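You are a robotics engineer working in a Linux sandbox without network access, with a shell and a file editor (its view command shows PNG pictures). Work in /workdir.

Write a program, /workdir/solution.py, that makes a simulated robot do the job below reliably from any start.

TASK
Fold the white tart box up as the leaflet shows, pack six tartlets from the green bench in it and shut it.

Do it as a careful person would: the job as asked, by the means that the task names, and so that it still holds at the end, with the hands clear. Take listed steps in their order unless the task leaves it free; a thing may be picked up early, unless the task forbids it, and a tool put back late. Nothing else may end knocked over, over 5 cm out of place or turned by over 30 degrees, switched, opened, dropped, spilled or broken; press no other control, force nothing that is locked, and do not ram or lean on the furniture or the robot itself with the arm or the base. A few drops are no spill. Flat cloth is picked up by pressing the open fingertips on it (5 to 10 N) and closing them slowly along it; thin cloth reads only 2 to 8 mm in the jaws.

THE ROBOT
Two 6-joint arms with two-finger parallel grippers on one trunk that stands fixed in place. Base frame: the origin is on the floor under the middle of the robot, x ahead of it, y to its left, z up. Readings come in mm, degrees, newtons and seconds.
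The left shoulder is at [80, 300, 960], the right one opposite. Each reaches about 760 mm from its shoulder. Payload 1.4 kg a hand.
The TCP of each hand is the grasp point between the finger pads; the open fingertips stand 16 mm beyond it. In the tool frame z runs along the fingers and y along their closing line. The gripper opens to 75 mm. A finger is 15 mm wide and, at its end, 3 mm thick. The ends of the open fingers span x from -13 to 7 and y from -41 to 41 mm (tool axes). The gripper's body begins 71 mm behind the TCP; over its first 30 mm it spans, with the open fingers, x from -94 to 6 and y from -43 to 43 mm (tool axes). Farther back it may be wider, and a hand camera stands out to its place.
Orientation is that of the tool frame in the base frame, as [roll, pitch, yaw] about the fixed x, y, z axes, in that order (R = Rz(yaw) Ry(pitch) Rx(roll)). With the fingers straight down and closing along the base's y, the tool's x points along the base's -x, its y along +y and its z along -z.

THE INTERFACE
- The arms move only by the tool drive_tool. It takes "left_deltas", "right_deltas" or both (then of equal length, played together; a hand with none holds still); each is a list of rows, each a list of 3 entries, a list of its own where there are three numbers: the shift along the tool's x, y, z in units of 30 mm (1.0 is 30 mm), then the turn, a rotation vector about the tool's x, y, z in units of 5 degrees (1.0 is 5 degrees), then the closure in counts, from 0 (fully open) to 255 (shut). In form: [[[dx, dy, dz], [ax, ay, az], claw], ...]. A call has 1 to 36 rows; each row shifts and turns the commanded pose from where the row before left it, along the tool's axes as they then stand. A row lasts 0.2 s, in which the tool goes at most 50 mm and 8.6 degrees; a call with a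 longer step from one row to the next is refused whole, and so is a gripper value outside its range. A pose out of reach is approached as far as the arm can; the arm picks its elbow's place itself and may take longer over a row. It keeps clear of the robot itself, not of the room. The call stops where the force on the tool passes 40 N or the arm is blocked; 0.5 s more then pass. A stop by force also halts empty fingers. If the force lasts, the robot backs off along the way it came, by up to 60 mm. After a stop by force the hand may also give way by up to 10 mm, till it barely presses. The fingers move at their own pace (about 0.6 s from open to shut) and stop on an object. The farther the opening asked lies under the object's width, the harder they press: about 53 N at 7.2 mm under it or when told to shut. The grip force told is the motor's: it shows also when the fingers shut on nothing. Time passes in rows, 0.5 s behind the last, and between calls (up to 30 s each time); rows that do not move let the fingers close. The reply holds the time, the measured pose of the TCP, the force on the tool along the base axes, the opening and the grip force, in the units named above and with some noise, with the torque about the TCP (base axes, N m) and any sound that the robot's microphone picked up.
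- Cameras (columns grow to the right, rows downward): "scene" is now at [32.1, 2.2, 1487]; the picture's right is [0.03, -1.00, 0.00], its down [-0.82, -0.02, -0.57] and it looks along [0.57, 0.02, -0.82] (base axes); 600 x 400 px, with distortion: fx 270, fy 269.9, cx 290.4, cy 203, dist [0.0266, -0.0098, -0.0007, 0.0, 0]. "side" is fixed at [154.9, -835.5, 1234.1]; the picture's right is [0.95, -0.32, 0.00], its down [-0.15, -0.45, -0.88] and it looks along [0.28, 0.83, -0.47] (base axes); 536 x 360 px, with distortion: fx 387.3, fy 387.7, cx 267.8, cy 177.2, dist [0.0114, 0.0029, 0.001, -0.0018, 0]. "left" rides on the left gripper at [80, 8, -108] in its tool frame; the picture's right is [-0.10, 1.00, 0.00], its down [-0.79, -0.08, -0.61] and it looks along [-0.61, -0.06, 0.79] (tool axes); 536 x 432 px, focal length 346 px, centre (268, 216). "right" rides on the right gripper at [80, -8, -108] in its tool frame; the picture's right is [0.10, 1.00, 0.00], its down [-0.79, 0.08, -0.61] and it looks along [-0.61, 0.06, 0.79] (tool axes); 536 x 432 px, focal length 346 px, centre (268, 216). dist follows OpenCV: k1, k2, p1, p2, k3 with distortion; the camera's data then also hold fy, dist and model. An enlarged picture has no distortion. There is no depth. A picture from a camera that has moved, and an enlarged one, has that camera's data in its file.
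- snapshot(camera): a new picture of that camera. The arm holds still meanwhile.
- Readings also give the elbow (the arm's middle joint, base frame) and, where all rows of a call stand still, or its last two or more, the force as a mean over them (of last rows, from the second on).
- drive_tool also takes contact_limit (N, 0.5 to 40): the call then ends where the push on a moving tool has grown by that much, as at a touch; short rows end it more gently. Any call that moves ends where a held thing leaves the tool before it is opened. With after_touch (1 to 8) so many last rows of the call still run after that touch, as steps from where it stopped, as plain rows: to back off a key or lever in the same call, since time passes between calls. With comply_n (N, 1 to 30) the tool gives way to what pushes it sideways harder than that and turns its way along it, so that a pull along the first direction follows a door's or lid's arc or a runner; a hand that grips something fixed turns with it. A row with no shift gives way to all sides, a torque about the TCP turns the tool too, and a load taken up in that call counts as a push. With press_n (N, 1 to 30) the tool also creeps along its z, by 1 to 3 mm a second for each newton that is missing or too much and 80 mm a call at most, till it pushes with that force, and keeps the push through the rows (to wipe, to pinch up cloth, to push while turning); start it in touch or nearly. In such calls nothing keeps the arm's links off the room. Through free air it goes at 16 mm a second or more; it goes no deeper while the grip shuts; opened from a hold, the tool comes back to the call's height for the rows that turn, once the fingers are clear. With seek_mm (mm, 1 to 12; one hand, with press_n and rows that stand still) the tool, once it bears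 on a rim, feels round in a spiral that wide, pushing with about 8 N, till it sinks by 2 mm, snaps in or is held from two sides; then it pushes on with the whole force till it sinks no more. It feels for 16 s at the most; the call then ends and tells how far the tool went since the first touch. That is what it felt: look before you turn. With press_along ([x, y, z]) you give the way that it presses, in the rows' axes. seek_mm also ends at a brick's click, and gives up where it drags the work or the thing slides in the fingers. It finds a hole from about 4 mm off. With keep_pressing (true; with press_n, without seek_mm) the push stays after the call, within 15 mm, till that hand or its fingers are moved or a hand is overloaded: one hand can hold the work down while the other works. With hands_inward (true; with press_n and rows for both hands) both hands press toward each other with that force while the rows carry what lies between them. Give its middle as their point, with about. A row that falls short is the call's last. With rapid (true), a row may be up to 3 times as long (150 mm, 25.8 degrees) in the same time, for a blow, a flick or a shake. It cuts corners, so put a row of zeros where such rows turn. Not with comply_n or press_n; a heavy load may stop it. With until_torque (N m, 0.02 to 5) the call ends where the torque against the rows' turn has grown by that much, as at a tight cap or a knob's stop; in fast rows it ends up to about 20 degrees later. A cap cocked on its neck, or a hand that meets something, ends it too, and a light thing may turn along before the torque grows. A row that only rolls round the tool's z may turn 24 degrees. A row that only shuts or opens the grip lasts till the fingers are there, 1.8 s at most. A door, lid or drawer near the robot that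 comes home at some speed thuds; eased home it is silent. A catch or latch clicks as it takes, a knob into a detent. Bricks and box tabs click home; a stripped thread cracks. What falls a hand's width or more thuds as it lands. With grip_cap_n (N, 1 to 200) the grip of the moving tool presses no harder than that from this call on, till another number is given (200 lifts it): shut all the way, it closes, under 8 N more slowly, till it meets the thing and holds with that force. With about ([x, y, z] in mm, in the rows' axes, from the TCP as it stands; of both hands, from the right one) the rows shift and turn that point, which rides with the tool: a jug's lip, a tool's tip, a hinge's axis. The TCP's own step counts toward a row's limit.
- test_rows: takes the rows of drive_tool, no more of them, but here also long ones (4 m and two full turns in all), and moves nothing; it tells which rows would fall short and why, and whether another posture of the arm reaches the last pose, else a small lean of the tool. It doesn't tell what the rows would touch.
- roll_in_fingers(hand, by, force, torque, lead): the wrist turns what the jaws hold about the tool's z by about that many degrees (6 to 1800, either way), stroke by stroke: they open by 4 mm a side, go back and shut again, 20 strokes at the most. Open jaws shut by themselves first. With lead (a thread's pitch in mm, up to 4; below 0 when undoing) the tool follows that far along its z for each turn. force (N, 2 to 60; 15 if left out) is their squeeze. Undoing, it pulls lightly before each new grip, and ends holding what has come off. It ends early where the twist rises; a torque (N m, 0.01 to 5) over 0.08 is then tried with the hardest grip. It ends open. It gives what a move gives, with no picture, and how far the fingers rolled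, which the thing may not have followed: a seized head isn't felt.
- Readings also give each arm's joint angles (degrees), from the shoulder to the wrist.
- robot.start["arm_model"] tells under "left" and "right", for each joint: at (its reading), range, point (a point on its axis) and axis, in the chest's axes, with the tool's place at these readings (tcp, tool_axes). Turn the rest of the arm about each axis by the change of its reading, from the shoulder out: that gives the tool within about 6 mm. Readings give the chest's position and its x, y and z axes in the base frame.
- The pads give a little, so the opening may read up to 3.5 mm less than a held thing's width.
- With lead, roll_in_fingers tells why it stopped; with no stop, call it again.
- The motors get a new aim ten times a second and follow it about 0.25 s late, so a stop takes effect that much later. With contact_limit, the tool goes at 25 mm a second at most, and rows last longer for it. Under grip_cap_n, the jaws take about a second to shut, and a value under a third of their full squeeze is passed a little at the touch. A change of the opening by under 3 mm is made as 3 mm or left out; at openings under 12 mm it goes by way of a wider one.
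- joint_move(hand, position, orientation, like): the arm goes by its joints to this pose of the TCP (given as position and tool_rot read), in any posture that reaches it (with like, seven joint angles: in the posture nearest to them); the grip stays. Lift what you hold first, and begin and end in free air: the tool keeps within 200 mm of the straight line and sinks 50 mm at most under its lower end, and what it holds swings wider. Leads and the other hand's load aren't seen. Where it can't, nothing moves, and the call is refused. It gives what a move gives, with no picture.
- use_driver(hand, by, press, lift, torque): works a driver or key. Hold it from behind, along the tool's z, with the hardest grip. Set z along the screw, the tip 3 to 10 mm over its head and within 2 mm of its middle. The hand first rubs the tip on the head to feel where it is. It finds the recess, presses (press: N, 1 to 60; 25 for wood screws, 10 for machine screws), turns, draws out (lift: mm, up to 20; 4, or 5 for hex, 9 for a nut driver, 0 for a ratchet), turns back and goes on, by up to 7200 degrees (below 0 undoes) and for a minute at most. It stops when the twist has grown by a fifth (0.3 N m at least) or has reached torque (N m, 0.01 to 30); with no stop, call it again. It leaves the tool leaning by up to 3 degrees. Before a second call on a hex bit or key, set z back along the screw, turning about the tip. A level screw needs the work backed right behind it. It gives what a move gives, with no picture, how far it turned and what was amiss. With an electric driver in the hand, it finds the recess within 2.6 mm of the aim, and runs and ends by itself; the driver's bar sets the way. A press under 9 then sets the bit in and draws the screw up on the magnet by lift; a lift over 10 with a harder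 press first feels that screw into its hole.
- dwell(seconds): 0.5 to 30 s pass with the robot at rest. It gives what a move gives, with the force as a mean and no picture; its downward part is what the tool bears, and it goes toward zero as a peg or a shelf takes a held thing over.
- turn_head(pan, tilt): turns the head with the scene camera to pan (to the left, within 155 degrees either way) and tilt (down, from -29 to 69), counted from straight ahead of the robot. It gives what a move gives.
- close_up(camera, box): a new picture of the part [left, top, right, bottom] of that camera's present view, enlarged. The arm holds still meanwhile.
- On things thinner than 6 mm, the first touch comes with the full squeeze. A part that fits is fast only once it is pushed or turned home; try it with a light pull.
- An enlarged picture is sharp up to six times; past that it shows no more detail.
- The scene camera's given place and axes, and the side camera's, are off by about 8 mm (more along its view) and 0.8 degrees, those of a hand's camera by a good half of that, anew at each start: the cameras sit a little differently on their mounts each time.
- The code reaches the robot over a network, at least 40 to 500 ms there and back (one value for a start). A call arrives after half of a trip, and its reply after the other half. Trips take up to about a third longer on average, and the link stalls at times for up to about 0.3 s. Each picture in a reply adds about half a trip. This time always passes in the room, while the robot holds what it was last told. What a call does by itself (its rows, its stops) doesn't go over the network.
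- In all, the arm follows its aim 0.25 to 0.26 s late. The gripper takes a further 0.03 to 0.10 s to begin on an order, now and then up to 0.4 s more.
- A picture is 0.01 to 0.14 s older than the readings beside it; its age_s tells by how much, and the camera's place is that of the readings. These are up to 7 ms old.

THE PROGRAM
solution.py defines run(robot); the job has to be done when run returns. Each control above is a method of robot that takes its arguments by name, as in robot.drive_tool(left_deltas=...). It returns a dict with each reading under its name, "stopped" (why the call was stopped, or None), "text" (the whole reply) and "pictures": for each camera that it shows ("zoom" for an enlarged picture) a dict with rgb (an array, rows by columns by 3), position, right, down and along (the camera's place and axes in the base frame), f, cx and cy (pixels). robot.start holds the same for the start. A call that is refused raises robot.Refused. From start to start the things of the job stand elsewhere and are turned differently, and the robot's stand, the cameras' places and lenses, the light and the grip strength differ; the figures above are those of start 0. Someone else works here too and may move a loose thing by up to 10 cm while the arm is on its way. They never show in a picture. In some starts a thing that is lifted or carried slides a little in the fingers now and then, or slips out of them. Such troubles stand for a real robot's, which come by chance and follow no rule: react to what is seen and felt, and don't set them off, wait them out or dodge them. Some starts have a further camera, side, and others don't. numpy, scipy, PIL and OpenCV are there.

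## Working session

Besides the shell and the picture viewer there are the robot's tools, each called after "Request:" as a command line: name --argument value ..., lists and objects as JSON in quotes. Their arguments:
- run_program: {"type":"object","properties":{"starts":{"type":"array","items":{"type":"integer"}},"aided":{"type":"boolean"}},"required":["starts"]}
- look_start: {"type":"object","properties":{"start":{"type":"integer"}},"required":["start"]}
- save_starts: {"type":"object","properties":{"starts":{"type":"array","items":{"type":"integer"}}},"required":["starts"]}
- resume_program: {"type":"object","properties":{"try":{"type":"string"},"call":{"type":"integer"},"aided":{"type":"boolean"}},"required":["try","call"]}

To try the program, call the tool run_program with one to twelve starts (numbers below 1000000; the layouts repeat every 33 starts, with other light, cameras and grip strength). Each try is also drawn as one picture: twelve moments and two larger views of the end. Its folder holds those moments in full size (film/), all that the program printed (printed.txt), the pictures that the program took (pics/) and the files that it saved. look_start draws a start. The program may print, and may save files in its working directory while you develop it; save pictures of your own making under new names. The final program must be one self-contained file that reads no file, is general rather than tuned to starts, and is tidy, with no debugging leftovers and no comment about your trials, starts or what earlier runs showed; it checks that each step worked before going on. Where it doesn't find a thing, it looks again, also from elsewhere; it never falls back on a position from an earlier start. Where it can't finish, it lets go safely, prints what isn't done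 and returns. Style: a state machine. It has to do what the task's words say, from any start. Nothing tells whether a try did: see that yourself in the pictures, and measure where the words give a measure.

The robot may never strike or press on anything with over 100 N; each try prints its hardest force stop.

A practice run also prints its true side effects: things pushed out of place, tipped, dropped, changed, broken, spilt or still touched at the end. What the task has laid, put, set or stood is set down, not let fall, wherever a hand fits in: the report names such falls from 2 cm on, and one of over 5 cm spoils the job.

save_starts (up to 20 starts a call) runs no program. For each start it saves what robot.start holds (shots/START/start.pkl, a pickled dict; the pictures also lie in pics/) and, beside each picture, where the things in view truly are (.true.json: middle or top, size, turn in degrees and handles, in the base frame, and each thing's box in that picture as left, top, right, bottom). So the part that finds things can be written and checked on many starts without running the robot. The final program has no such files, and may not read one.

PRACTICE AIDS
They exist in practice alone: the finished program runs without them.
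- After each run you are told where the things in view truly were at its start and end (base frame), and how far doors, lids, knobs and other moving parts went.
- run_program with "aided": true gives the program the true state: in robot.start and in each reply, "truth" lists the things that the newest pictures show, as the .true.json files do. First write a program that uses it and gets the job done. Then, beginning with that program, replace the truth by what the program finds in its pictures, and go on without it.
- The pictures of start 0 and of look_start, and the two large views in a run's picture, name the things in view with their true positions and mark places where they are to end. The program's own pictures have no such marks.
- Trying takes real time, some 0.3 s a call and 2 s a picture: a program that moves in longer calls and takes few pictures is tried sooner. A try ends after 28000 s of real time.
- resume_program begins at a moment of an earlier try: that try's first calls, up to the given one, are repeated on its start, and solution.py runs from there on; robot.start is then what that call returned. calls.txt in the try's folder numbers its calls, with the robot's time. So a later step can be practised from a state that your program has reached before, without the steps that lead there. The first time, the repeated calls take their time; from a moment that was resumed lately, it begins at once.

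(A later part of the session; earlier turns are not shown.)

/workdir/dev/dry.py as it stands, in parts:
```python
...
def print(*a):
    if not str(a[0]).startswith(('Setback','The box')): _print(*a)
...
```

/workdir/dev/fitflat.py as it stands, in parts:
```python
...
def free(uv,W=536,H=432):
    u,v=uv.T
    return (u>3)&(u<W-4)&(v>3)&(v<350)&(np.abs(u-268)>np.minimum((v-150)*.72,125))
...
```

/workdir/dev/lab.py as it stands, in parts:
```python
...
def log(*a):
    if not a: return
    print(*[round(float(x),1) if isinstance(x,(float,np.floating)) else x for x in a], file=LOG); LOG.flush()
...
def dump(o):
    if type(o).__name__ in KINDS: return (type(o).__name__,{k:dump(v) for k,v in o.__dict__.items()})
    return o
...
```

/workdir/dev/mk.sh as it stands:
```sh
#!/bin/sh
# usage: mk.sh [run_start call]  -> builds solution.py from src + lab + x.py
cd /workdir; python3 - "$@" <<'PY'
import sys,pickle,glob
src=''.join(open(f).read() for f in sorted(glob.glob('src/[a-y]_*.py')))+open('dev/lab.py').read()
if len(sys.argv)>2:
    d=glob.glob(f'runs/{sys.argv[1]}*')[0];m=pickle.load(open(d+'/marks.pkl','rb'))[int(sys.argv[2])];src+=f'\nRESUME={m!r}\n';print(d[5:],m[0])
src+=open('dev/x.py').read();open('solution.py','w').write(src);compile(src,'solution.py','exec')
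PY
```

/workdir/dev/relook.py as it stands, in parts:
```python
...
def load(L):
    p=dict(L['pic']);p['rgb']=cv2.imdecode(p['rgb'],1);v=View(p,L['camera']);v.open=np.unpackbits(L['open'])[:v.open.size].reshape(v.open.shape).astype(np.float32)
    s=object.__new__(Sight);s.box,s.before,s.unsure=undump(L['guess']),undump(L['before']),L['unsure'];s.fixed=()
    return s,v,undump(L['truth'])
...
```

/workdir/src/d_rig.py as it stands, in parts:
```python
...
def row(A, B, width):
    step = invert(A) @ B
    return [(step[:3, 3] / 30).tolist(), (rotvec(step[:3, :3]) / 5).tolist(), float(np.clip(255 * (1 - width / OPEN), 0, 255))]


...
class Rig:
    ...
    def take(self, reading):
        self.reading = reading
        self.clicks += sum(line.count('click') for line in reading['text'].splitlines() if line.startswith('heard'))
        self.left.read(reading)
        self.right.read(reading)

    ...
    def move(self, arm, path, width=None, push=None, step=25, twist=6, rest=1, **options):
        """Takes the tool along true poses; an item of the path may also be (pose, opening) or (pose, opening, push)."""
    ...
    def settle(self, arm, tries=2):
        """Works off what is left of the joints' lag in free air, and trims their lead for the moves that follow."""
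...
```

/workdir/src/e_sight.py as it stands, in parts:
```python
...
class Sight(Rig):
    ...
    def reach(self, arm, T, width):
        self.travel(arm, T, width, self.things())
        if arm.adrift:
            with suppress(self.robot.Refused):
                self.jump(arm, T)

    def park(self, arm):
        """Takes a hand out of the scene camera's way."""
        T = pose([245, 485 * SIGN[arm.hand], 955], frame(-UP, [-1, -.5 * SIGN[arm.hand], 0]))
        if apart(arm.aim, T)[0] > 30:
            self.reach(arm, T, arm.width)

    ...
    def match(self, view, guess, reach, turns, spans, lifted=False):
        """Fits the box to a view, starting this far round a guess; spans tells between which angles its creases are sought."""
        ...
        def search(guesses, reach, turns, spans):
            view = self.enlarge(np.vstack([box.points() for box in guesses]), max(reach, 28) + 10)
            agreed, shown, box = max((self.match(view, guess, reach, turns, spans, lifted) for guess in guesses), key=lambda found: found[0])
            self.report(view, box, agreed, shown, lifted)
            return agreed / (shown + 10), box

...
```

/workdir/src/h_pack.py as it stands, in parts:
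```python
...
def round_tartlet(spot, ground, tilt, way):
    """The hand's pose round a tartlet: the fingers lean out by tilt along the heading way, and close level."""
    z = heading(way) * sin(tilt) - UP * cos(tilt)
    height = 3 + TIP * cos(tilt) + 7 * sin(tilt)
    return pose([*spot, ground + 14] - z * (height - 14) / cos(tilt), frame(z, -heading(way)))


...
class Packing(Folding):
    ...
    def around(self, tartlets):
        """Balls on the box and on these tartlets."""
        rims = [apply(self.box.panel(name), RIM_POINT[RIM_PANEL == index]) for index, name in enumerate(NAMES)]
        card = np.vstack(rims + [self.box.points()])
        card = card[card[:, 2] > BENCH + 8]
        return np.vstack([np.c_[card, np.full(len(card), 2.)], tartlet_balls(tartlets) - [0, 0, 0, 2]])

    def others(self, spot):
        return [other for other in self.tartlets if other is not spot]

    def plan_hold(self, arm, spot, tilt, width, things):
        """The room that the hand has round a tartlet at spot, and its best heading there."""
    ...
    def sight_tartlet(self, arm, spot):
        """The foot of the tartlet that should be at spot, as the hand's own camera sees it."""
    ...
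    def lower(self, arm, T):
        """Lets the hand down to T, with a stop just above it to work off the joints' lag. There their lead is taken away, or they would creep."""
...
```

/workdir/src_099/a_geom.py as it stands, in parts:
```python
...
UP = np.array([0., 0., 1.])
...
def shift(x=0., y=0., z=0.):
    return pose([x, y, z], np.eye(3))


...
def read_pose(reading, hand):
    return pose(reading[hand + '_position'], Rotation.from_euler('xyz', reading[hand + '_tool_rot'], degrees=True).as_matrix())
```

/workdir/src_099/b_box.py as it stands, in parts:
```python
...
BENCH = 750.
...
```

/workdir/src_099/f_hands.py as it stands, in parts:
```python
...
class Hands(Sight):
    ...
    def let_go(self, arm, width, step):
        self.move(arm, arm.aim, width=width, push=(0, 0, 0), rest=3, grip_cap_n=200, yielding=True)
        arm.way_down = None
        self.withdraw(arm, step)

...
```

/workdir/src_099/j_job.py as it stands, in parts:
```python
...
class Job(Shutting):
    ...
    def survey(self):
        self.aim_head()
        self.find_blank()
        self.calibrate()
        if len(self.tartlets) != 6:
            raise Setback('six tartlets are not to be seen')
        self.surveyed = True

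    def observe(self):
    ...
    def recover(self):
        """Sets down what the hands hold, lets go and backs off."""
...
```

```bash
cd /workdir; for s in 1 8 14 19; do echo "== $s"; grep -E "^(E |setback|FAILED| red)|left tart" runs/102_start$s/log.txt | sed -E 's/in box.*tilt/tilt/; s/err.*\] w/w/; s/  +/ /g' | cut -c1-240; done
```

```text
== 1
 > left tart-tcp [ -2. -2. -15.2] tilt 1.0 w 43.4 g 1.0
 red 86.1
E left 24 [559.2 38. ] 43.2/2.3 45.2/1.3 43.0/1.6 43.8/1.2 43.0/2.0 42.8/1.9 43.2/2.6 44.4/1.7 43.4/2.1 43.2/2.2 43.2/2.0 43.2/2.1 43.2/2.0 44.4/1.5 43.2/2.1 43.2/2.2 44.4/1.1 43.4/2.4 43.2/1.6 43.8/1.9 45.0/0.7 43.4/1.2
 > left tart-tcp [ -0.1 -3. -14.2] tilt 0.0 w 43.2 g 1.8
 red 85.0
E left 31 [622. 147.8] 45.0/1.1 44.4/1.5 42.8/1.8 43.6/1.3 42.8/1.7 43.4/1.4 43.8/1.0 43.6/1.5 43.6/1.0 43.6/1.5 43.8/1.3 43.4/1.9 43.6/1.6 43.6/1.3 43.6/1.2 43.2/1.3 44.4/1.2 43.6/1.4 43.6/1.5 43.6/1.5 43.6/1.4 43.2/1.4
 > left tart-tcp [ -2.2 -3.3 -11.5] tilt 1.0 w 43.6 g 1.6
 red 93.8
E left 0 [385.6 152.5] 44.4/1.5 44.4/0.6 43.6/1.4 43.6/1.3 43.2/1.3 43.6/0.9 43.8/1.8 43.2/1.8 44.4/0.5 43.2/1.5 44.4/1.1 43.6/1.8 43.2/1.0 43.8/1.2 43.2/1.4 44.4/1.2 43.6/1.4 43.6/1.4 43.6/1.1 43.6/1.5 43.6/2.0 43.6/1.4
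 > left tart-tcp [ 6.3 -1.4 -6.6] tilt 1.0 w 44.6 g 2.9
 red 83.2
E left 0 [482.7 43. ] 45.0/2.2 43.6/2.3 38.2/15.4 43.0/1.7 43.0/1.8 43.6/1.4 43.2/2.1 43.6/1.6 44.8/1.5 43.4/1.3 44.6/0.6 44.4/1.4 43.2/2.2 44.6/2.0 44.6/2.0 44.8/0.6 43.4/2.7 44.4/1.2 43.2/1.8 45.8/0.1 43.4/2.5 44.6/2.3
 > left tart-tcp [ 1.4 -3.5 -12.5] tilt 0.0 w 44.4 g 0.1
 red 82.7
E left 0 [473.9 151.3] 44.8/0.8 43.2/1.1 44.4/0.1 44.4/0.6 43.2/0.9 44.4/1.2 43.4/1.0 43.6/1.2 43.6/1.6 43.2/0.9 43.2/1.3 44.4/0.6 43.2/1.7 43.4/1.5 43.6/1.0 44.4/0.7 43.2/1.6 44.2/0.7 44.4/0.3 43.2/1.6 44.2/0.5 44.4/1.1
 > left tart-tcp [ 3.3 3.7 -9.6] tilt 0.0 w 44.8 g 2.7
 red 88.0
E right 0 [370.6 73. ] 45.0/1.8 43.2/2.8 39.6/21.6 43.2/1.0 44.2/0.9 44.4/0.4 44.6/0.9 44.8/1.0 45.8/0.0 44.8/0.8 44.6/1.1 44.6/1.0 44.2/0.0 44.2/0.4 44.8/2.1 45.2/1.6 42.8/2.4 45.6/0.0 45.0/1.4 44.8/1.4 45.6/0.0 44.8/1.2
== 8
 > left tart-tcp [ 2.5 -1.2 -11.8] tilt 0.0 w 44.7 g 0.1
 red 91.0
E left 0 [449.5 241.2] 44.4/0.3 44.5/0.3 44.5/0.9 43.4/1.6 44.4/0.9 44.5/0.7 43.4/1.1 44.5/1.1 44.7/0.8 43.2/1.4 44.4/0.6 44.5/0.5 44.5/0.7 43.4/1.2 44.5/1.1 44.5/0.7 43.4/1.2 44.5/0.6 44.5/0.5 43.4/1.0 44.5/1.1 44.7/0.7
 > left tart-tcp [ -1.1 -0.9 -13.4] tilt 0.0 w 44.7 g 0.9
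 red 93.0
E left 0 [406.2 157.3] 45.4/1.1 44.5/0.4 44.5/0.9 44.7/1.0 44.7/0.8 44.7/0.5 44.9/0.7 44.5/0.9 44.5/0.8 44.4/0.1 44.5/0.7 44.5/1.1 44.7/0.6 44.9/0.9 44.7/0.8 44.7/0.4 44.5/0.1 44.7/0.4 44.4/1.2 44.5/0.4 44.5/0.5 44.7/0.8
 > left tart-tcp [ 1.2 -0.2 -13.2] tilt 0.0 w 43.9 g 2.0
 red 92.2
E left 0 [491.6 154.1] 43.2/1.5 44.7/4.4 43.7/1.5 43.4/2.1 44.9/2.2 43.9/2.4 43.9/2.5 43.7/1.2 43.0/2.1 42.8/2.6 42.8/2.5 43.7/1.8 43.4/2.7 44.7/2.1 43.5/1.6 44.9/1.8 44.5/1.8 44.9/2.7 43.7/3.1 43.7/1.9 43.9/2.6 43.9/1.7
 > left tart-tcp [ 4.6 -0.7 -14.1] tilt 0.0 w 44.9 g 2.0
 red 91.8
E left 0 [366.2 236. ] 43.9/1.9 44.2/1.9 44.2/1.1 44.4/4.0 44.0/5.7 44.4/0.2 44.4/0.5 44.5/0.5 44.5/0.4 44.7/0.4 44.5/0.6 44.5/1.0 44.4/1.1 44.5/0.7 44.5/0.7 42.7/1.4 45.7/0.1 45.2/1.4 42.8/2.2 45.7/0.0 44.4/0.1 44.9/0.1
 > left tart-tcp [ 1.9 -0.5 -13.9] tilt 0.0 w 43.9 g 1.2
 red 90.4
E left 24 [603.1 126.9] 44.5/0.9 44.5/0.6 44.7/0.8 44.9/0.7 45.7/0.2 42.8/0.8 42.8/1.3 45.7/0.0 42.7/0.8 44.9/0.7 44.2/1.1 44.4/0.8 44.5/0.5 44.5/0.5 44.7/0.5 43.9/0.7 45.7/0.4 45.7/0.0 44.5/0.1 44.7/0.3 42.7/0.6 44.0/1.1
 > left tart-tcp [ 1.9 -0.9 -16.2] tilt 1.0 w 44.0 g 1.1
 red 82.7
E left 24 [617.3 242.3] 44.5/1.0 44.7/1.3 43.4/1.8 44.5/0.8 43.4/2.2 45.6/13.3 45.7/0.0 45.1/0.1 42.8/1.3 44.5/0.9 44.5/0.8 44.7/0.7 44.0/1.2 42.8/1.6 45.7/0.0 42.8/0.8 42.7/0.8 44.4/10.4 44.4/0.7 44.5/0.7 44.7/0.6 42.8/1.0
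== 14
 > left tart-tcp [ 7.5 -0.1 -10.2] tilt 0.0 w 43.5 g 1.9
 red 60.2
E left 24 [560.4 84.7] 43.5/2.3 44.1/1.7 43.5/1.9 44.1/2.0 44.4/2.1 43.8/1.8 44.1/1.9 43.8/2.3 44.1/1.4 44.4/1.3 43.8/2.4 42.9/2.3 43.2/2.3 43.8/1.7 44.1/2.6 44.4/1.7 43.8/1.8 43.2/2.7 44.4/1.7 43.8/2.4 42.9/3.0 43.5/2.6
 > left tart-tcp [ -1.2 -0.1 -13.3] tilt 0.0 w 44.7 g 0.7
 red 92.0
E left 0 [291.9 188.4] 44.7/1.4 44.7/1.5 42.9/2.5 43.8/2.0 44.4/1.5 44.7/0.3 44.7/0.4 44.9/1.1 43.8/1.0 44.1/1.0 42.9/0.6 45.8/0.1 44.9/1.1 45.5/0.1 44.9/1.5 45.8/0.0 44.9/1.6 45.5/0.0 44.7/0.6 44.7/1.0 45.2/1.1 45.5/0.1
 > left tart-tcp [ 0.7 -0.4 -12.5] tilt 0.0 w 44.7 g 1.1
 red 91.8
E left 0 [376.3 149.4] 43.2/2.7 43.8/2.2 44.1/1.6 43.8/2.1 44.1/1.8 43.8/1.6 44.9/0.6 45.8/0.3 45.8/0.1 44.7/0.1 45.5/0.0 44.7/0.2 44.7/1.0 44.7/0.6 44.7/0.2 42.6/1.7 44.7/0.2 44.7/0.9 44.7/0.0 45.5/0.4 45.8/0.5 44.7/0.9
 > left tart-tcp [ 0.2 -3.8 -29.4] tilt 0.0 w 45.5 g 0.1
 red 80.0
E right 0 [390.8 71.7] 43.8/2.2 44.9/0.5 44.7/0.8 42.6/2.3 44.7/0.7 44.7/1.1 45.5/0.1 44.7/1.4 44.9/1.3 45.5/0.1 44.7/0.6 44.7/0.8 45.5/0.1 44.7/0.7 44.7/1.6 44.7/2.2 45.8/0.0 44.7/0.3 44.7/0.7 44.7/0.1 45.2/1.2 42.6/1.6
 > left tart-tcp [ -1.4 -0.5 -12.5] tilt 0.0 w 44.9 g 0.7
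 red 87.7
E right 0 [295.5 65.4] 44.9/1.6 43.5/2.1 43.8/1.4 43.5/1.7 44.7/1.2 44.7/0.8 44.9/0.6 44.9/0.5 43.2/1.2 44.4/0.7 44.4/0.9 44.7/1.6 44.9/0.9 42.9/1.3 43.5/0.9 44.7/1.1 44.7/1.6 44.9/1.5 43.2/1.7 44.7/1.6 44.7/1.4 44.9/1.0
 > left tart-tcp [ -0.5 -0.2 -14.7] tilt 0.0 w 43.8 g 2.3
 red 91.5
E left 0 [476.9 135.8] 44.1/1.8 43.2/2.8 43.8/1.8 44.4/1.8 43.8/2.2 44.1/1.4 44.4/2.1 43.8/1.7 42.9/2.9 43.8/2.4 43.8/2.0 43.5/2.0 44.1/2.0 43.2/2.8 43.8/2.4 44.1/1.8 43.5/2.1 44.1/1.8 43.2/2.8 43.8/2.7 44.1/1.5 43.8/2.4
== 19
 > left tart-tcp [ -3.3 -5.1 -15.3] tilt 0.0 w 44.8 g 0.7
 red 77.8
E left 0 [538.4 71.3] 43.5/2.6 44.0/1.6 43.5/1.1 44.0/1.7 43.5/2.2 43.7/1.8 43.2/2.2 43.7/2.6 44.6/0.7 44.8/0.5 44.8/0.1 43.2/1.1 44.3/1.4 44.6/0.8 44.6/0.0 44.8/0.5 44.8/0.6 43.2/2.0 44.3/0.8 44.3/0.5 44.6/1.5 44.8/1.1
 > left tart-tcp [ 6. 1.9 -15.5] tilt 1.0 w 44.8 g 1.3
 red 88.8
E left 31 [619.1 83.6] 43.2/1.8 43.5/2.0 44.8/1.3 43.2/1.7 44.3/1.8 44.8/1.4 44.8/0.8 43.7/1.5 44.8/1.0 43.7/1.8 44.8/0.8 44.8/1.0 42.9/1.9 43.7/2.2 44.3/0.0 44.8/1.2 45.1/0.8 45.6/0.1 44.8/1.0 45.1/0.1 45.6/0.0 44.8/1.7
 > left tart-tcp [ 3. -4.6 -17.5] tilt 1.0 w 44.8 g 0.1
 red 83.7
E right 38 [615.8 -48. ] 44.3/0.8 44.6/1.1 44.8/0.9 44.8/0.7 43.2/1.2 43.2/0.7 44.3/0.6 44.6/1.0 44.8/0.7 44.8/0.5 43.2/1.6 43.2/1.7 44.3/0.7 44.6/1.2 44.8/1.0 44.8/0.9 43.2/1.9 44.3/1.2 44.6/0.6 44.6/0.4 44.8/0.2 44.8/1.1
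 > left tart-tcp [ 2.8 -3. -15.1] tilt 0.0 w 43.2 g 1.2
 red 82.1
E right 0 [451.3 -41.3] 44.6/0.4 44.8/0.5 44.6/0.5 44.6/0.7 44.8/0.3 44.8/1.1 43.2/1.6 44.3/1.0 44.3/0.3 44.6/0.6 44.8/0.4 44.8/0.2 42.9/1.0 43.2/1.2 44.3/0.4 44.6/0.0 44.6/0.4 44.8/0.7 45.1/0.2 44.8/0.2 44.8/0.9 43.2/1.1
 > left tart-tcp [ 5. 3.6 -10.8] tilt 0.0 w 44.8 g 0.6
 red 89.9
E left 0 [452. 72.2] 43.5/1.9 44.0/2.2 44.6/1.2 44.8/0.3 44.8/1.0 44.8/0.9 44.0/1.1 43.7/1.5 44.8/1.1 43.5/1.8 44.8/1.0 44.8/1.0 43.5/1.9 44.6/1.2 44.8/0.5 45.1/0.8 43.5/1.9 44.6/0.8 44.8/0.5 44.3/0.9 44.6/1.1 44.8/0.8
 > left tart-tcp [ 3.2 -4. -15.3] tilt 1.0 w 43.7 g 1.5
 red 91.5
E right 24 [534.4 -23.8] 44.3/1.6 44.8/1.8 44.8/1.1 43.2/2.2 44.6/1.7 44.0/1.5 44.3/1.6 44.6/1.6 44.8/1.0 42.9/2.0 43.5/1.5 44.8/0.8 43.2/2.2 43.7/2.0 42.9/2.3 43.5/2.3 44.8/1.2 42.9/2.3 43.5/1.9 44.8/1.2 44.3/1.3 43.7/1.5
```

```bash
cd /workdir; cat > dev/x.py <<'EOF'
class X(Lab,Job):
    def raw(s,hand,widths,dx=0,**kw):
        rows=[row(np.eye(4),shift(z=dx),w) for w in widths]
        r=s.robot._r.drive_tool(**{hand+'_deltas':rows},**kw); d=r['time']-s.tt; s.tt=r['time']
        return (r[hand+'_grip_width'],r[hand+'_gripper_force'],d,bool(r['stopped']))
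    def main(s):
        s.tt=0; out={}
        for i in range(110):
            for m in 'still4','move4','move3','move10':
                hi=dict(still4=49,move4=49,move3=48.1,move10=55)[m]
                a=s.raw('left',[62,62,hi,hi,hi] if m!='move10' else [hi]*2,dx=0)
                b=s.raw('left',[45],dx=0 if m=='still4' else (.5 if i%2 else -.5))
                r=s.robot._r.test_rows(left_deltas=[row(np.eye(4),np.eye(4),45)]) if i==0 else None
                if r: log(list(r))
                out.setdefault(m,[]).append((a,b))
        pickle.dump(out,open('free.pkl','wb'))
EOF
sh dev/mk.sh
```

```text
(no output)
```

Request:
run_program --starts '[8,14]'

```text
start 8: the program ran to its end; ended at 1645 s after 884 calls; force stops 0; side effects: none; picture: runs/103_start8/film.png
truly, at the start (base frame, mm): white tart box middle [431.0, -85.0, 751.0], turned -175.0 degrees; tartlet middle [410.0, 164.0, 760.0], turned -93.0 degrees; white tart box inside top [432.0, -87.0, 753.0], turned -175.0 degrees; tartlet middle [369.0, 243.0, 760.0], turned -29.0 degrees; tartlet middle [496.0, 162.0, 760.0], turned -4.0 degrees; tartlet middle [609.0, 134.0, 760.0], turned 52.0 degrees; tartlet middle [622.0, 251.0, 760.0], turned 101.0 degrees; tartlet middle [453.0, 249.0, 760.0], turned 42.0 degrees; white tart box right side middle [303.0, -96.0, 751.0], turned to 0.0 degrees (shut 90.0, open 0.0); white tart box right back ear middle [312.0, -199.0, 751.0], turned to 0.0 degrees (shut 90.0, open 0.0); white tart box right front ear middle [294.0, 8.0, 751.0], turned to -0.0 degrees (shut 90.0, open 0.0); white tart box front wall middle [422.0, 18.0, 751.0], turned to -0.0 degrees (shut 90.0, open 0.0); white tart box back wall middle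 [441.0, -188.0, 751.0], turned to -0.0 degrees (shut 90.0, open 0.0); white tart box wall top middle [420.0, 46.0, 751.0], turned to -0.0 degrees (shut 90.0, open 0.0); white tart box inner wall middle [417.0, 73.0, 751.0], turned to -0.0 degrees (shut 90.0, open 0.0); white tart box right lid wing middle [332.0, -300.0, 751.0], turned to 0.0 degrees (shut 90.0, open 0.0)
truly, at the end (base frame, mm): white tart box middle [431.0, -85.0, 751.0], turned -175.0 degrees; tartlet middle [410.0, 164.0, 760.0], turned -93.0 degrees; white tart box inside top [432.0, -87.0, 753.0], turned -175.0 degrees; tartlet middle [369.0, 243.0, 760.0], turned -29.0 degrees; tartlet middle [496.0, 162.0, 760.0], turned -4.0 degrees; tartlet middle [609.0, 134.0, 760.0], turned 52.0 degrees; tartlet middle [622.0, 251.0, 760.0], turned 101.0 degrees; tartlet middle [453.0, 249.0, 760.0], turned 42.0 degrees; white tart box right side middle [303.0, -96.0, 751.0], turned to 0.0 degrees (shut 90.0, open 0.0); white tart box right back ear middle [312.0, -199.0, 751.0], turned to 0.0 degrees (shut 90.0, open 0.0); white tart box right front ear middle [294.0, 8.0, 751.0], turned to -0.0 degrees (shut 90.0, open 0.0); white tart box back wall middle [441.0, -188.0, 751.0], turned to -0.0 degrees (shut 90.0, open 0.0); white tart box front wall middle [422.0, 18.0, 751.0], turned to -0.0 degrees (shut 90.0, open 0.0); white tart box wall top middle [420.0, 46.0, 751.0], turned to -0.0 degrees (shut 90.0, open 0.0); white tart box inner wall middle [417.0, 73.0, 751.0], turned to -0.0 degrees (shut 90.0, open 0.0); white tart box right lid wing middle [332.0, -300.0, 751.0], turned to 0.0 degrees (shut 90.0, open 0.0)
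truly, parts that move: white tart box right side turns from 90 (shut) to 0 (open) degrees: 0 at the start, 0 to 0 on the way, 0 at the end; white tart box right back ear turns from 90 (shut) to 0 (open) degrees: 0 at the start, 0 to 0 on the way, 0 at the end; white tart box right front ear turns from 90 (shut) to 0 (open) degrees: -0 at the start, -0 to -0 on the way, -0 at the end; white tart box front wall turns from 90 (shut) to 0 (open) degrees: -0 at the start, -0 to -0 on the way, -0 at the end; white tart box back wall turns from 90 (shut) to 0 (open) degrees: -0 at the start, -0 to -0 on the way, -0 at the end; white tart box wall top turns from 90 (shut) to 0 (open) degrees: -0 at the start, -0 to -0 on the way, -0 at the end; white tart box inner wall turns from 90 (shut) to 0 (open) degrees: -0 at the start, -0 to -0 on the way, -0 at the end; white tart box right lid wing turns from 90 (shut) to 0 (open) degrees: 0 at the start, 0 to 0 on the way, 0 at the end

start 14: the program ran to its end; ended at 1224 s after 884 calls; force stops 0; side effects: none; picture: runs/103_start14/film.png
truly, at the start (base frame, mm): white tart box middle [346.0, -171.0, 751.0], turned 150.0 degrees; tartlet middle [390.0, 75.0, 760.0], turned -10.0 degrees; white tart box inside top [346.0, -173.0, 753.0], turned 150.0 degrees; tartlet middle [476.0, 140.0, 760.0], turned 94.0 degrees; tartlet middle [295.0, 68.0, 760.0], turned -92.0 degrees; tartlet middle [560.0, 89.0, 760.0], turned 62.0 degrees; tartlet middle [375.0, 153.0, 760.0], turned 41.0 degrees; tartlet middle [290.0, 192.0, 760.0], turned -80.0 degrees; white tart box right side middle [235.0, -107.0, 751.0], turned to 0.0 degrees (shut 90.0, open 0.0); white tart box front wall middle [398.0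, -81.0, 751.0], turned to -0.0 degrees (shut 90.0, open 0.0); white tart box right front ear middle [287.0, -16.0, 751.0], turned to -0.0 degrees (shut 90.0, open 0.0); white tart box wall top middle [412.0, -57.0, 751.0], turned to -0.0 degrees (shut 90.0, open 0.0); white tart box inner wall middle [425.0, -33.0, 751.0], turned to -0.0 degrees (shut 90.0, open 0.0); white tart box back wall middle [295.0, -261.0, 751.0], turned to -0.0 degrees (shut 90.0, open 0.0); white tart box right back ear middle [184.0, -197.0, 751.0], turned to 0.0 degrees (shut 90.0, open 0.0); white tart box left side middle [458.0, -235.0, 751.0], turned to 0.0 degrees (shut 90.0, open 0.0)
truly, at the end (base frame, mm): white tart box middle [346.0, -171.0, 751.0], turned 150.0 degrees; tartlet middle [390.0, 75.0, 760.0], turned -10.0 degrees; white tart box inside top [346.0, -173.0, 753.0], turned 150.0 degrees; tartlet middle [476.0, 140.0, 760.0], turned 94.0 degrees; tartlet middle [295.0, 68.0, 760.0], turned -92.0 degrees; tartlet middle [560.0, 89.0, 760.0], turned 62.0 degrees; tartlet middle [375.0, 153.0, 760.0], turned 41.0 degrees; tartlet middle [290.0, 192.0, 760.0], turned -80.0 degrees; white tart box right side middle [235.0, -107.0, 751.0], turned to 0.0 degrees (shut 90.0, open 0.0); white tart box front wall middle [398.0, -81.0, 751.0], turned to -0.0 degrees (shut 90.0, open 0.0); white tart box right front ear middle [287.0, -16.0, 751.0], turned to -0.0 degrees (shut 90.0, open 0.0); white tart box wall top middle [412.0, -57.0, 751.0], turned to -0.0 degrees (shut 90.0, open 0.0); white tart box inner wall middle [425.0, -33.0, 751.0], turned to -0.0 degrees (shut 90.0, open 0.0); white tart box back wall middle [295.0, -261.0, 751.0], turned to -0.0 degrees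 (shut 90.0, open 0.0); white tart box right back ear middle [184.0, -197.0, 751.0], turned to 0.0 degrees (shut 90.0, open 0.0); white tart box left side middle [458.0, -235.0, 751.0], turned to 0.0 degrees (shut 90.0, open 0.0)
truly, parts that move: white tart box right side turns from 90 (shut) to 0 (open) degrees: 0 at the start, 0 to 0 on the way, 0 at the end; white tart box front wall turns from 90 (shut) to 0 (open) degrees: -0 at the start, -0 to -0 on the way, -0 at the end; white tart box right front ear turns from 90 (shut) to 0 (open) degrees: -0 at the start, -0 to -0 on the way, -0 at the end; white tart box wall top turns from 90 (shut) to 0 (open) degrees: -0 at the start, -0 to -0 on the way, -0 at the end; white tart box inner wall turns from 90 (shut) to 0 (open) degrees: -0 at the start, -0 to -0 on the way, -0 at the end; white tart box back wall turns from 90 (shut) to 0 (open) degrees: -0 at the start, -0 to -0 on the way, -0 at the end; white tart box right back ear turns from 90 (shut) to 0 (open) degrees: 0 at the start, 0 to 0 on the way, 0 at the end; white tart box left side turns from 90 (shut) to 0 (open) degrees: 0 at the start, 0 to 0 on the way, 0 at the end
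```

```bash
cd /workdir; cat runs/103_start8/log.txt | cut -c1-300; python3 - <<'EOF'
import pickle,numpy as np
np.set_printoptions(precision=1,suppress=True,linewidth=220)
for s in 8,14:
    o=pickle.load(open(f'runs/103_start{s}/free.pkl','rb'))
    for m,v in o.items():
        v=np.array(v,float);a,b=v[:,0],v[:,1]
        print(s,m,'a',np.percentile(a[:,0],[0,5,50,95,100]),'b',np.percentile(b[:,0],[0,2,5,25,50,75,95,100]),'dur',np.percentile(b[:,2],[5,50,95,100]),'stops',b[:,3].sum())
        print('    odd',[tuple(x[:3].round(1).tolist()) for x in b if abs(x[0]-45)>1.7 or x[1]>2][:14])
EOF
```

```text
['stopped', 'text', 'every row is in reach', 'pictures']
['stopped', 'text', 'every row is in reach', 'pictures']
['stopped', 'text', 'every row is in reach', 'pictures']
['stopped', 'text', 'every row is in reach', 'pictures']
8 still4 a [49. 49. 49. 49. 49.] b [45.1 45.1 45.1 45.1 45.1 45.1 45.1 45.1] dur [1.2 1.7 1.8 1.9] stops 0.0
    odd []
8 move4 a [49. 49. 49. 49. 49.] b [45.1 45.1 45.1 45.1 45.1 45.1 45.1 45.1] dur [1.2 1.7 1.8 1.8] stops 0.0
    odd []
8 move3 a [47.9 47.9 47.9 47.9 47.9] b [45.1 45.1 45.1 45.1 45.1 45.1 45.1 45.1] dur [1.2 1.7 1.8 2. ] stops 0.0
    odd []
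8 move10 a [55.1 55.1 55.1 55.1 55.1] b [45.1 45.1 45.1 45.1 45.1 45.1 45.1 45.1] dur [1.2 1.4 1.5 1.8] stops 0.0
    odd []
14 still4 a [49. 49. 49. 49. 49.] b [44.9 44.9 44.9 44.9 44.9 44.9 44.9 44.9] dur [0.8 1.  1.3 1.3] stops 0.0
    odd []
14 move4 a [49. 49. 49. 49. 49.] b [44.9 44.9 44.9 44.9 44.9 44.9 44.9 44.9] dur [0.8 1.  1.2 1.4] stops 0.0
    odd []
14 move3 a [48.1 48.1 48.1 48.1 48.1] b [44.9 44.9 44.9 44.9 44.9 44.9 44.9 44.9] dur [0.8 1.3 1.3 1.3] stops 0.0
    odd []
14 move10 a [55.1 55.1 55.1 55.1 55.1] b [44.9 44.9 44.9 44.9 44.9 44.9 44.9 44.9] dur [0.8 1.  1.  1.3] stops 0.0
    odd []
```

```bash
cd /workdir; cat > dev/x.py <<'EOF'
class X(Lab,Job):
    def raw(s,arm,widths,dz=0,**kw):
        rows=[row(np.eye(4),shift(z=dz),w) for w in widths]; t=s.reading['time']
        s.take(s.robot._r.drive_tool(**{arm.hand+'_deltas':rows},**kw)); st=s.reading['stopped']; arm.width=widths[-1]
        arm.command=arm.command@shift(z=dz*len(rows)); g=s.reading[arm.hand+'_gripper_force']
        if st:
            for each in s.left,s.right: each.command,each.adrift=read_pose(s.reading,each.hand),True
        if g>4.5: log('TEXT',[l for l in s.reading['text'].split('\n') if not re.match('(left|right|chest|head|time)',l)])
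        return (f"[{re.search(r'[0-9]+',st)[0]}]" if st else '')+f"{arm.opening:.1f}/{g:.1f}"
    def main(s):
        for _ in range(3):
            try: s.survey(); break
            except Setback: pass
        s.observe()
        dice=np.random.default_rng(1); aims=[44.6,43.5]*3
        for spot in list(s.tartlets):
            things=s.around(s.others(spot)); plans=[]
            for arm in s.left,s.right:
                for tilt in (0,8,16,24,31,38,43):
                    room,way=s.plan_hold(arm,spot,tilt,68,things)
                    if room>2: plans.append((min(room,6)-tilt/30,len(plans),arm,tilt,way))
            if not plans: continue
            _,_,arm,tilt,way=max(plans); aim=aims.pop()
            try:
                s.reach(arm,shift(z=42)@round_tartlet(spot,BENCH,tilt,way),68); s.settle(arm)
                foot=s.sight_tartlet(arm,spot); T=round_tartlet(foot[:2],foot[2],tilt,way); s.lower(arm,T)
                out=[]
                for i in range(26):
                    s.move(arm,[(arm.aim,55)]*2+[T@shift(y=dice.uniform(-2,2)),(T,49),(T,49)],rest=0,yielding=True)
                    out.append(s.raw(arm,[aim],dz=-.3)+'>'+s.raw(arm,[aim]*3,dz=.1))
                log('V',aim,arm.hand,tilt,spot,' '.join(out))
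                s.let_go(arm,60,62*UP); s.park(arm)
            except Setback as e:
                log('setback',e); s.recover(); s.park(arm)
EOF
sh dev/mk.sh
```

```text
(no output)
```

Request:
run_program --starts '[8,14]'

```text
start 8: the program ran to its end; ended at 1206 s after 669 calls; force stops 0; side effects: tartlet broken; tartlet broken; picture: runs/104_start8/film.png
truly, at the start (base frame, mm): white tart box middle [431.0, -85.0, 751.0], turned -175.0 degrees; tartlet middle [410.0, 164.0, 760.0], turned -93.0 degrees; white tart box inside top [432.0, -87.0, 753.0], turned -175.0 degrees; tartlet middle [369.0, 243.0, 760.0], turned -29.0 degrees; tartlet middle [496.0, 162.0, 760.0], turned -4.0 degrees; tartlet middle [609.0, 134.0, 760.0], turned 52.0 degrees; tartlet middle [622.0, 251.0, 760.0], turned 101.0 degrees; tartlet middle [453.0, 249.0, 760.0], turned 42.0 degrees; white tart box right side middle [303.0, -96.0, 751.0], turned to 0.0 degrees (shut 90.0, open 0.0); white tart box right back ear middle [312.0, -199.0, 751.0], turned to 0.0 degrees (shut 90.0, open 0.0); white tart box right front ear middle [294.0, 8.0, 751.0], turned to -0.0 degrees (shut 90.0, open 0.0); white tart box front wall middle [422.0, 18.0, 751.0], turned to -0.0 degrees (shut 90.0, open 0.0); white tart box back wall middle [441.0, -188.0, 751.0], turned to -0.0 degrees (shut 90.0, open 0.0); white tart box wall top middle [420.0, 46.0, 751.0], turned to -0.0 degrees (shut 90.0, open 0.0); white tart box inner wall middle [417.0, 73.0, 751.0], turned to -0.0 degrees (shut 90.0, open 0.0); white tart box right lid wing middle [332.0, -300.0, 751.0], turned to 0.0 degrees (shut 90.0, open 0.0)
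truly, at the end (base frame, mm): white tart box middle [431.0, -85.0, 751.0], turned -175.0 degrees; tartlet middle [413.0, 165.0, 760.0], turned -98.0 degrees; white tart box inside top [432.0, -87.0, 753.0], turned -175.0 degrees; tartlet middle [371.0, 243.0, 760.0], turned -25.0 degrees; tartlet middle [497.0, 163.0, 760.0], turned -7.0 degrees; tartlet middle [610.0, 135.0, 760.0], turned 52.0 degrees; tartlet middle [624.0, 253.0, 760.0], turned 101.0 degrees; tartlet middle [454.0, 251.0, 760.0], turned 43.0 degrees; forked post middle [370.0, -680.0, 793.0], turned -90.0 degrees; white tart box right lid wing middle [332.0, -300.0, 751.0], turned to 0.0 degrees (shut 90.0, open 0.0); white tart box lid flap middle [457.0, -380.0, 751.0], turned to 0.0 degrees (shut 90.0, open 0.0); forked post middle [370.0, -750.0, 793.0], turned -90.0 degrees; apple ring middle [473.0, -656.0, 760.0], turned -90.0 degrees; white tart box lid middle [449.0, -287.0, 751.0], turned to 0.0 degrees (shut 90.0, open 0.0); white tart box right back ear middle [312.0, -199.0, 751.0], turned to 0.0 degrees (shut 90.0, open 0.0); apple ring middle [473.0, -744.0, 760.0], turned -90.0 degrees
truly, parts that move: white tart box right side turns from 90 (shut) to 0 (open) degrees: 0 at the start, 0 to 0 on the way, 0 at the end; white tart box right back ear turns from 90 (shut) to 0 (open) degrees: 0 at the start, 0 to 0 on the way, 0 at the end; white tart box right front ear turns from 90 (shut) to 0 (open) degrees: -0 at the start, -0 to -0 on the way, -0 at the end; white tart box front wall turns from 90 (shut) to 0 (open) degrees: -0 at the start, -0 to -0 on the way, -0 at the end; white tart box back wall turns from 90 (shut) to 0 (open) degrees: -0 at the start, -0 to -0 on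 the way, -0 at the end; white tart box wall top turns from 90 (shut) to 0 (open) degrees: -0 at the start, -0 to -0 on the way, -0 at the end; white tart box inner wall turns from 90 (shut) to 0 (open) degrees: -0 at the start, -0 to -0 on the way, -0 at the end; white tart box right lid wing turns from 90 (shut) to 0 (open) degrees: 0 at the start, 0 to 0 on the way, 0 at the end

start 14: the program ran to its end; ended at 913 s after 667 calls; force stops 0; side effects: tartlet broken; tartlet broken; picture: runs/104_start14/film.png
truly, at the start (base frame, mm): white tart box middle [346.0, -171.0, 751.0], turned 150.0 degrees; tartlet middle [390.0, 75.0, 760.0], turned -10.0 degrees; white tart box inside top [346.0, -173.0, 753.0], turned 150.0 degrees; tartlet middle [476.0, 140.0, 760.0], turned 94.0 degrees; tartlet middle [295.0, 68.0, 760.0], turned -92.0 degrees; tartlet middle [560.0, 89.0, 760.0], turned 62.0 degrees; tartlet middle [375.0, 153.0, 760.0], turned 41.0 degrees; tartlet middle [290.0, 192.0, 760.0], turned -80.0 degrees; white tart box right side middle [235.0, -107.0, 751.0], turned to 0.0 degrees (shut 90.0, open 0.0); white tart box front wall middle [398.0, -81.0, 751.0], turned to -0.0 degrees (shut 90.0, open 0.0); white tart box right front ear middle [287.0, -16.0, 751.0], turned to -0.0 degrees (shut 90.0, open 0.0); white tart box wall top middle [412.0, -57.0, 751.0], turned to -0.0 degrees (shut 90.0, open 0.0); white tart box inner wall middle [425.0, -33.0, 751.0], turned to -0.0 degrees (shut 90.0, open 0.0); white tart box back wall middle [295.0, -261.0, 751.0], turned to -0.0 degrees (shut 90.0, open 0.0); white tart box right back ear middle [184.0, -197.0, 751.0], turned to 0.0 degrees (shut 90.0, open 0.0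); white tart box left side middle [458.0, -235.0, 751.0], turned to 0.0 degrees (shut 90.0, open 0.0)
truly, at the end (base frame, mm): white tart box middle [346.0, -171.0, 751.0], turned 150.0 degrees; tartlet middle [383.0, 97.0, 760.0], turned -15.0 degrees; white tart box inside top [346.0, -173.0, 753.0], turned 150.0 degrees; tartlet middle [477.0, 143.0, 760.0], turned 96.0 degrees; tartlet middle [298.0, 68.0, 760.0], turned -88.0 degrees; tartlet middle [563.0, 88.0, 760.0], turned 65.0 degrees; tartlet middle [376.0, 154.0, 760.0], turned 44.0 degrees; tartlet middle [291.0, 195.0, 760.0], turned -81.0 degrees; white tart box lid flap middle [199.0, -429.0, 751.0], turned to 0.0 degrees (shut 90.0, open 0.0); white tart box left lid wing middle [347.0, -408.0, 751.0], turned to 0.0 degrees (shut 90.0, open 0.0); white tart box lid middle [246.0, -347.0, 751.0], turned to -0.0 degrees (shut 90.0, open 0.0); white tart box right lid wing middle [142.0, -291.0, 751.0], turned to 0.0 degrees (shut 90.0, open 0.0); white tart box left back ear middle [407.0, -325.0, 751.0], turned to 0.0 degrees (shut 90.0, open 0.0); white tart box back wall middle [295.0, -261.0, 751.0], turned to -0.0 degrees (shut 90.0, open 0.0); blue cooling block middle [225.0, 745.0, 785.0], turned 0.0 degrees; forked post middle [270.0, -780.0, 793.0], turned -90.0 degrees
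truly, parts that move: white tart box right side turns from 90 (shut) to 0 (open) degrees: 0 at the start, 0 to 0 on the way, 0 at the end; white tart box front wall turns from 90 (shut) to 0 (open) degrees: -0 at the start, -0 to -0 on the way, -0 at the end; white tart box right front ear turns from 90 (shut) to 0 (open) degrees: -0 at the start, -0 to -0 on the way, -0 at the end; white tart box wall top turns from 90 (shut) to 0 (open) degrees: -0 at the start, -0 to -0 on the way, -0 at the end; white tart box inner wall turns from 90 (shut) to 0 (open) degrees: -0 at the start, -0 to -0 on the way, -0 at the end; white tart box back wall turns from 90 (shut) to 0 (open) degrees: -0 at the start, -0 to -0 on the way, -0 at the end; white tart box right back ear turns from 90 (shut) to 0 (open) degrees: 0 at the start, 0 to 0 on the way, 0 at the end; white tart box left side turns from 90 (shut) to 0 (open) degrees: 0 at the start, 0 to 0 on the way, 0 at the end
```

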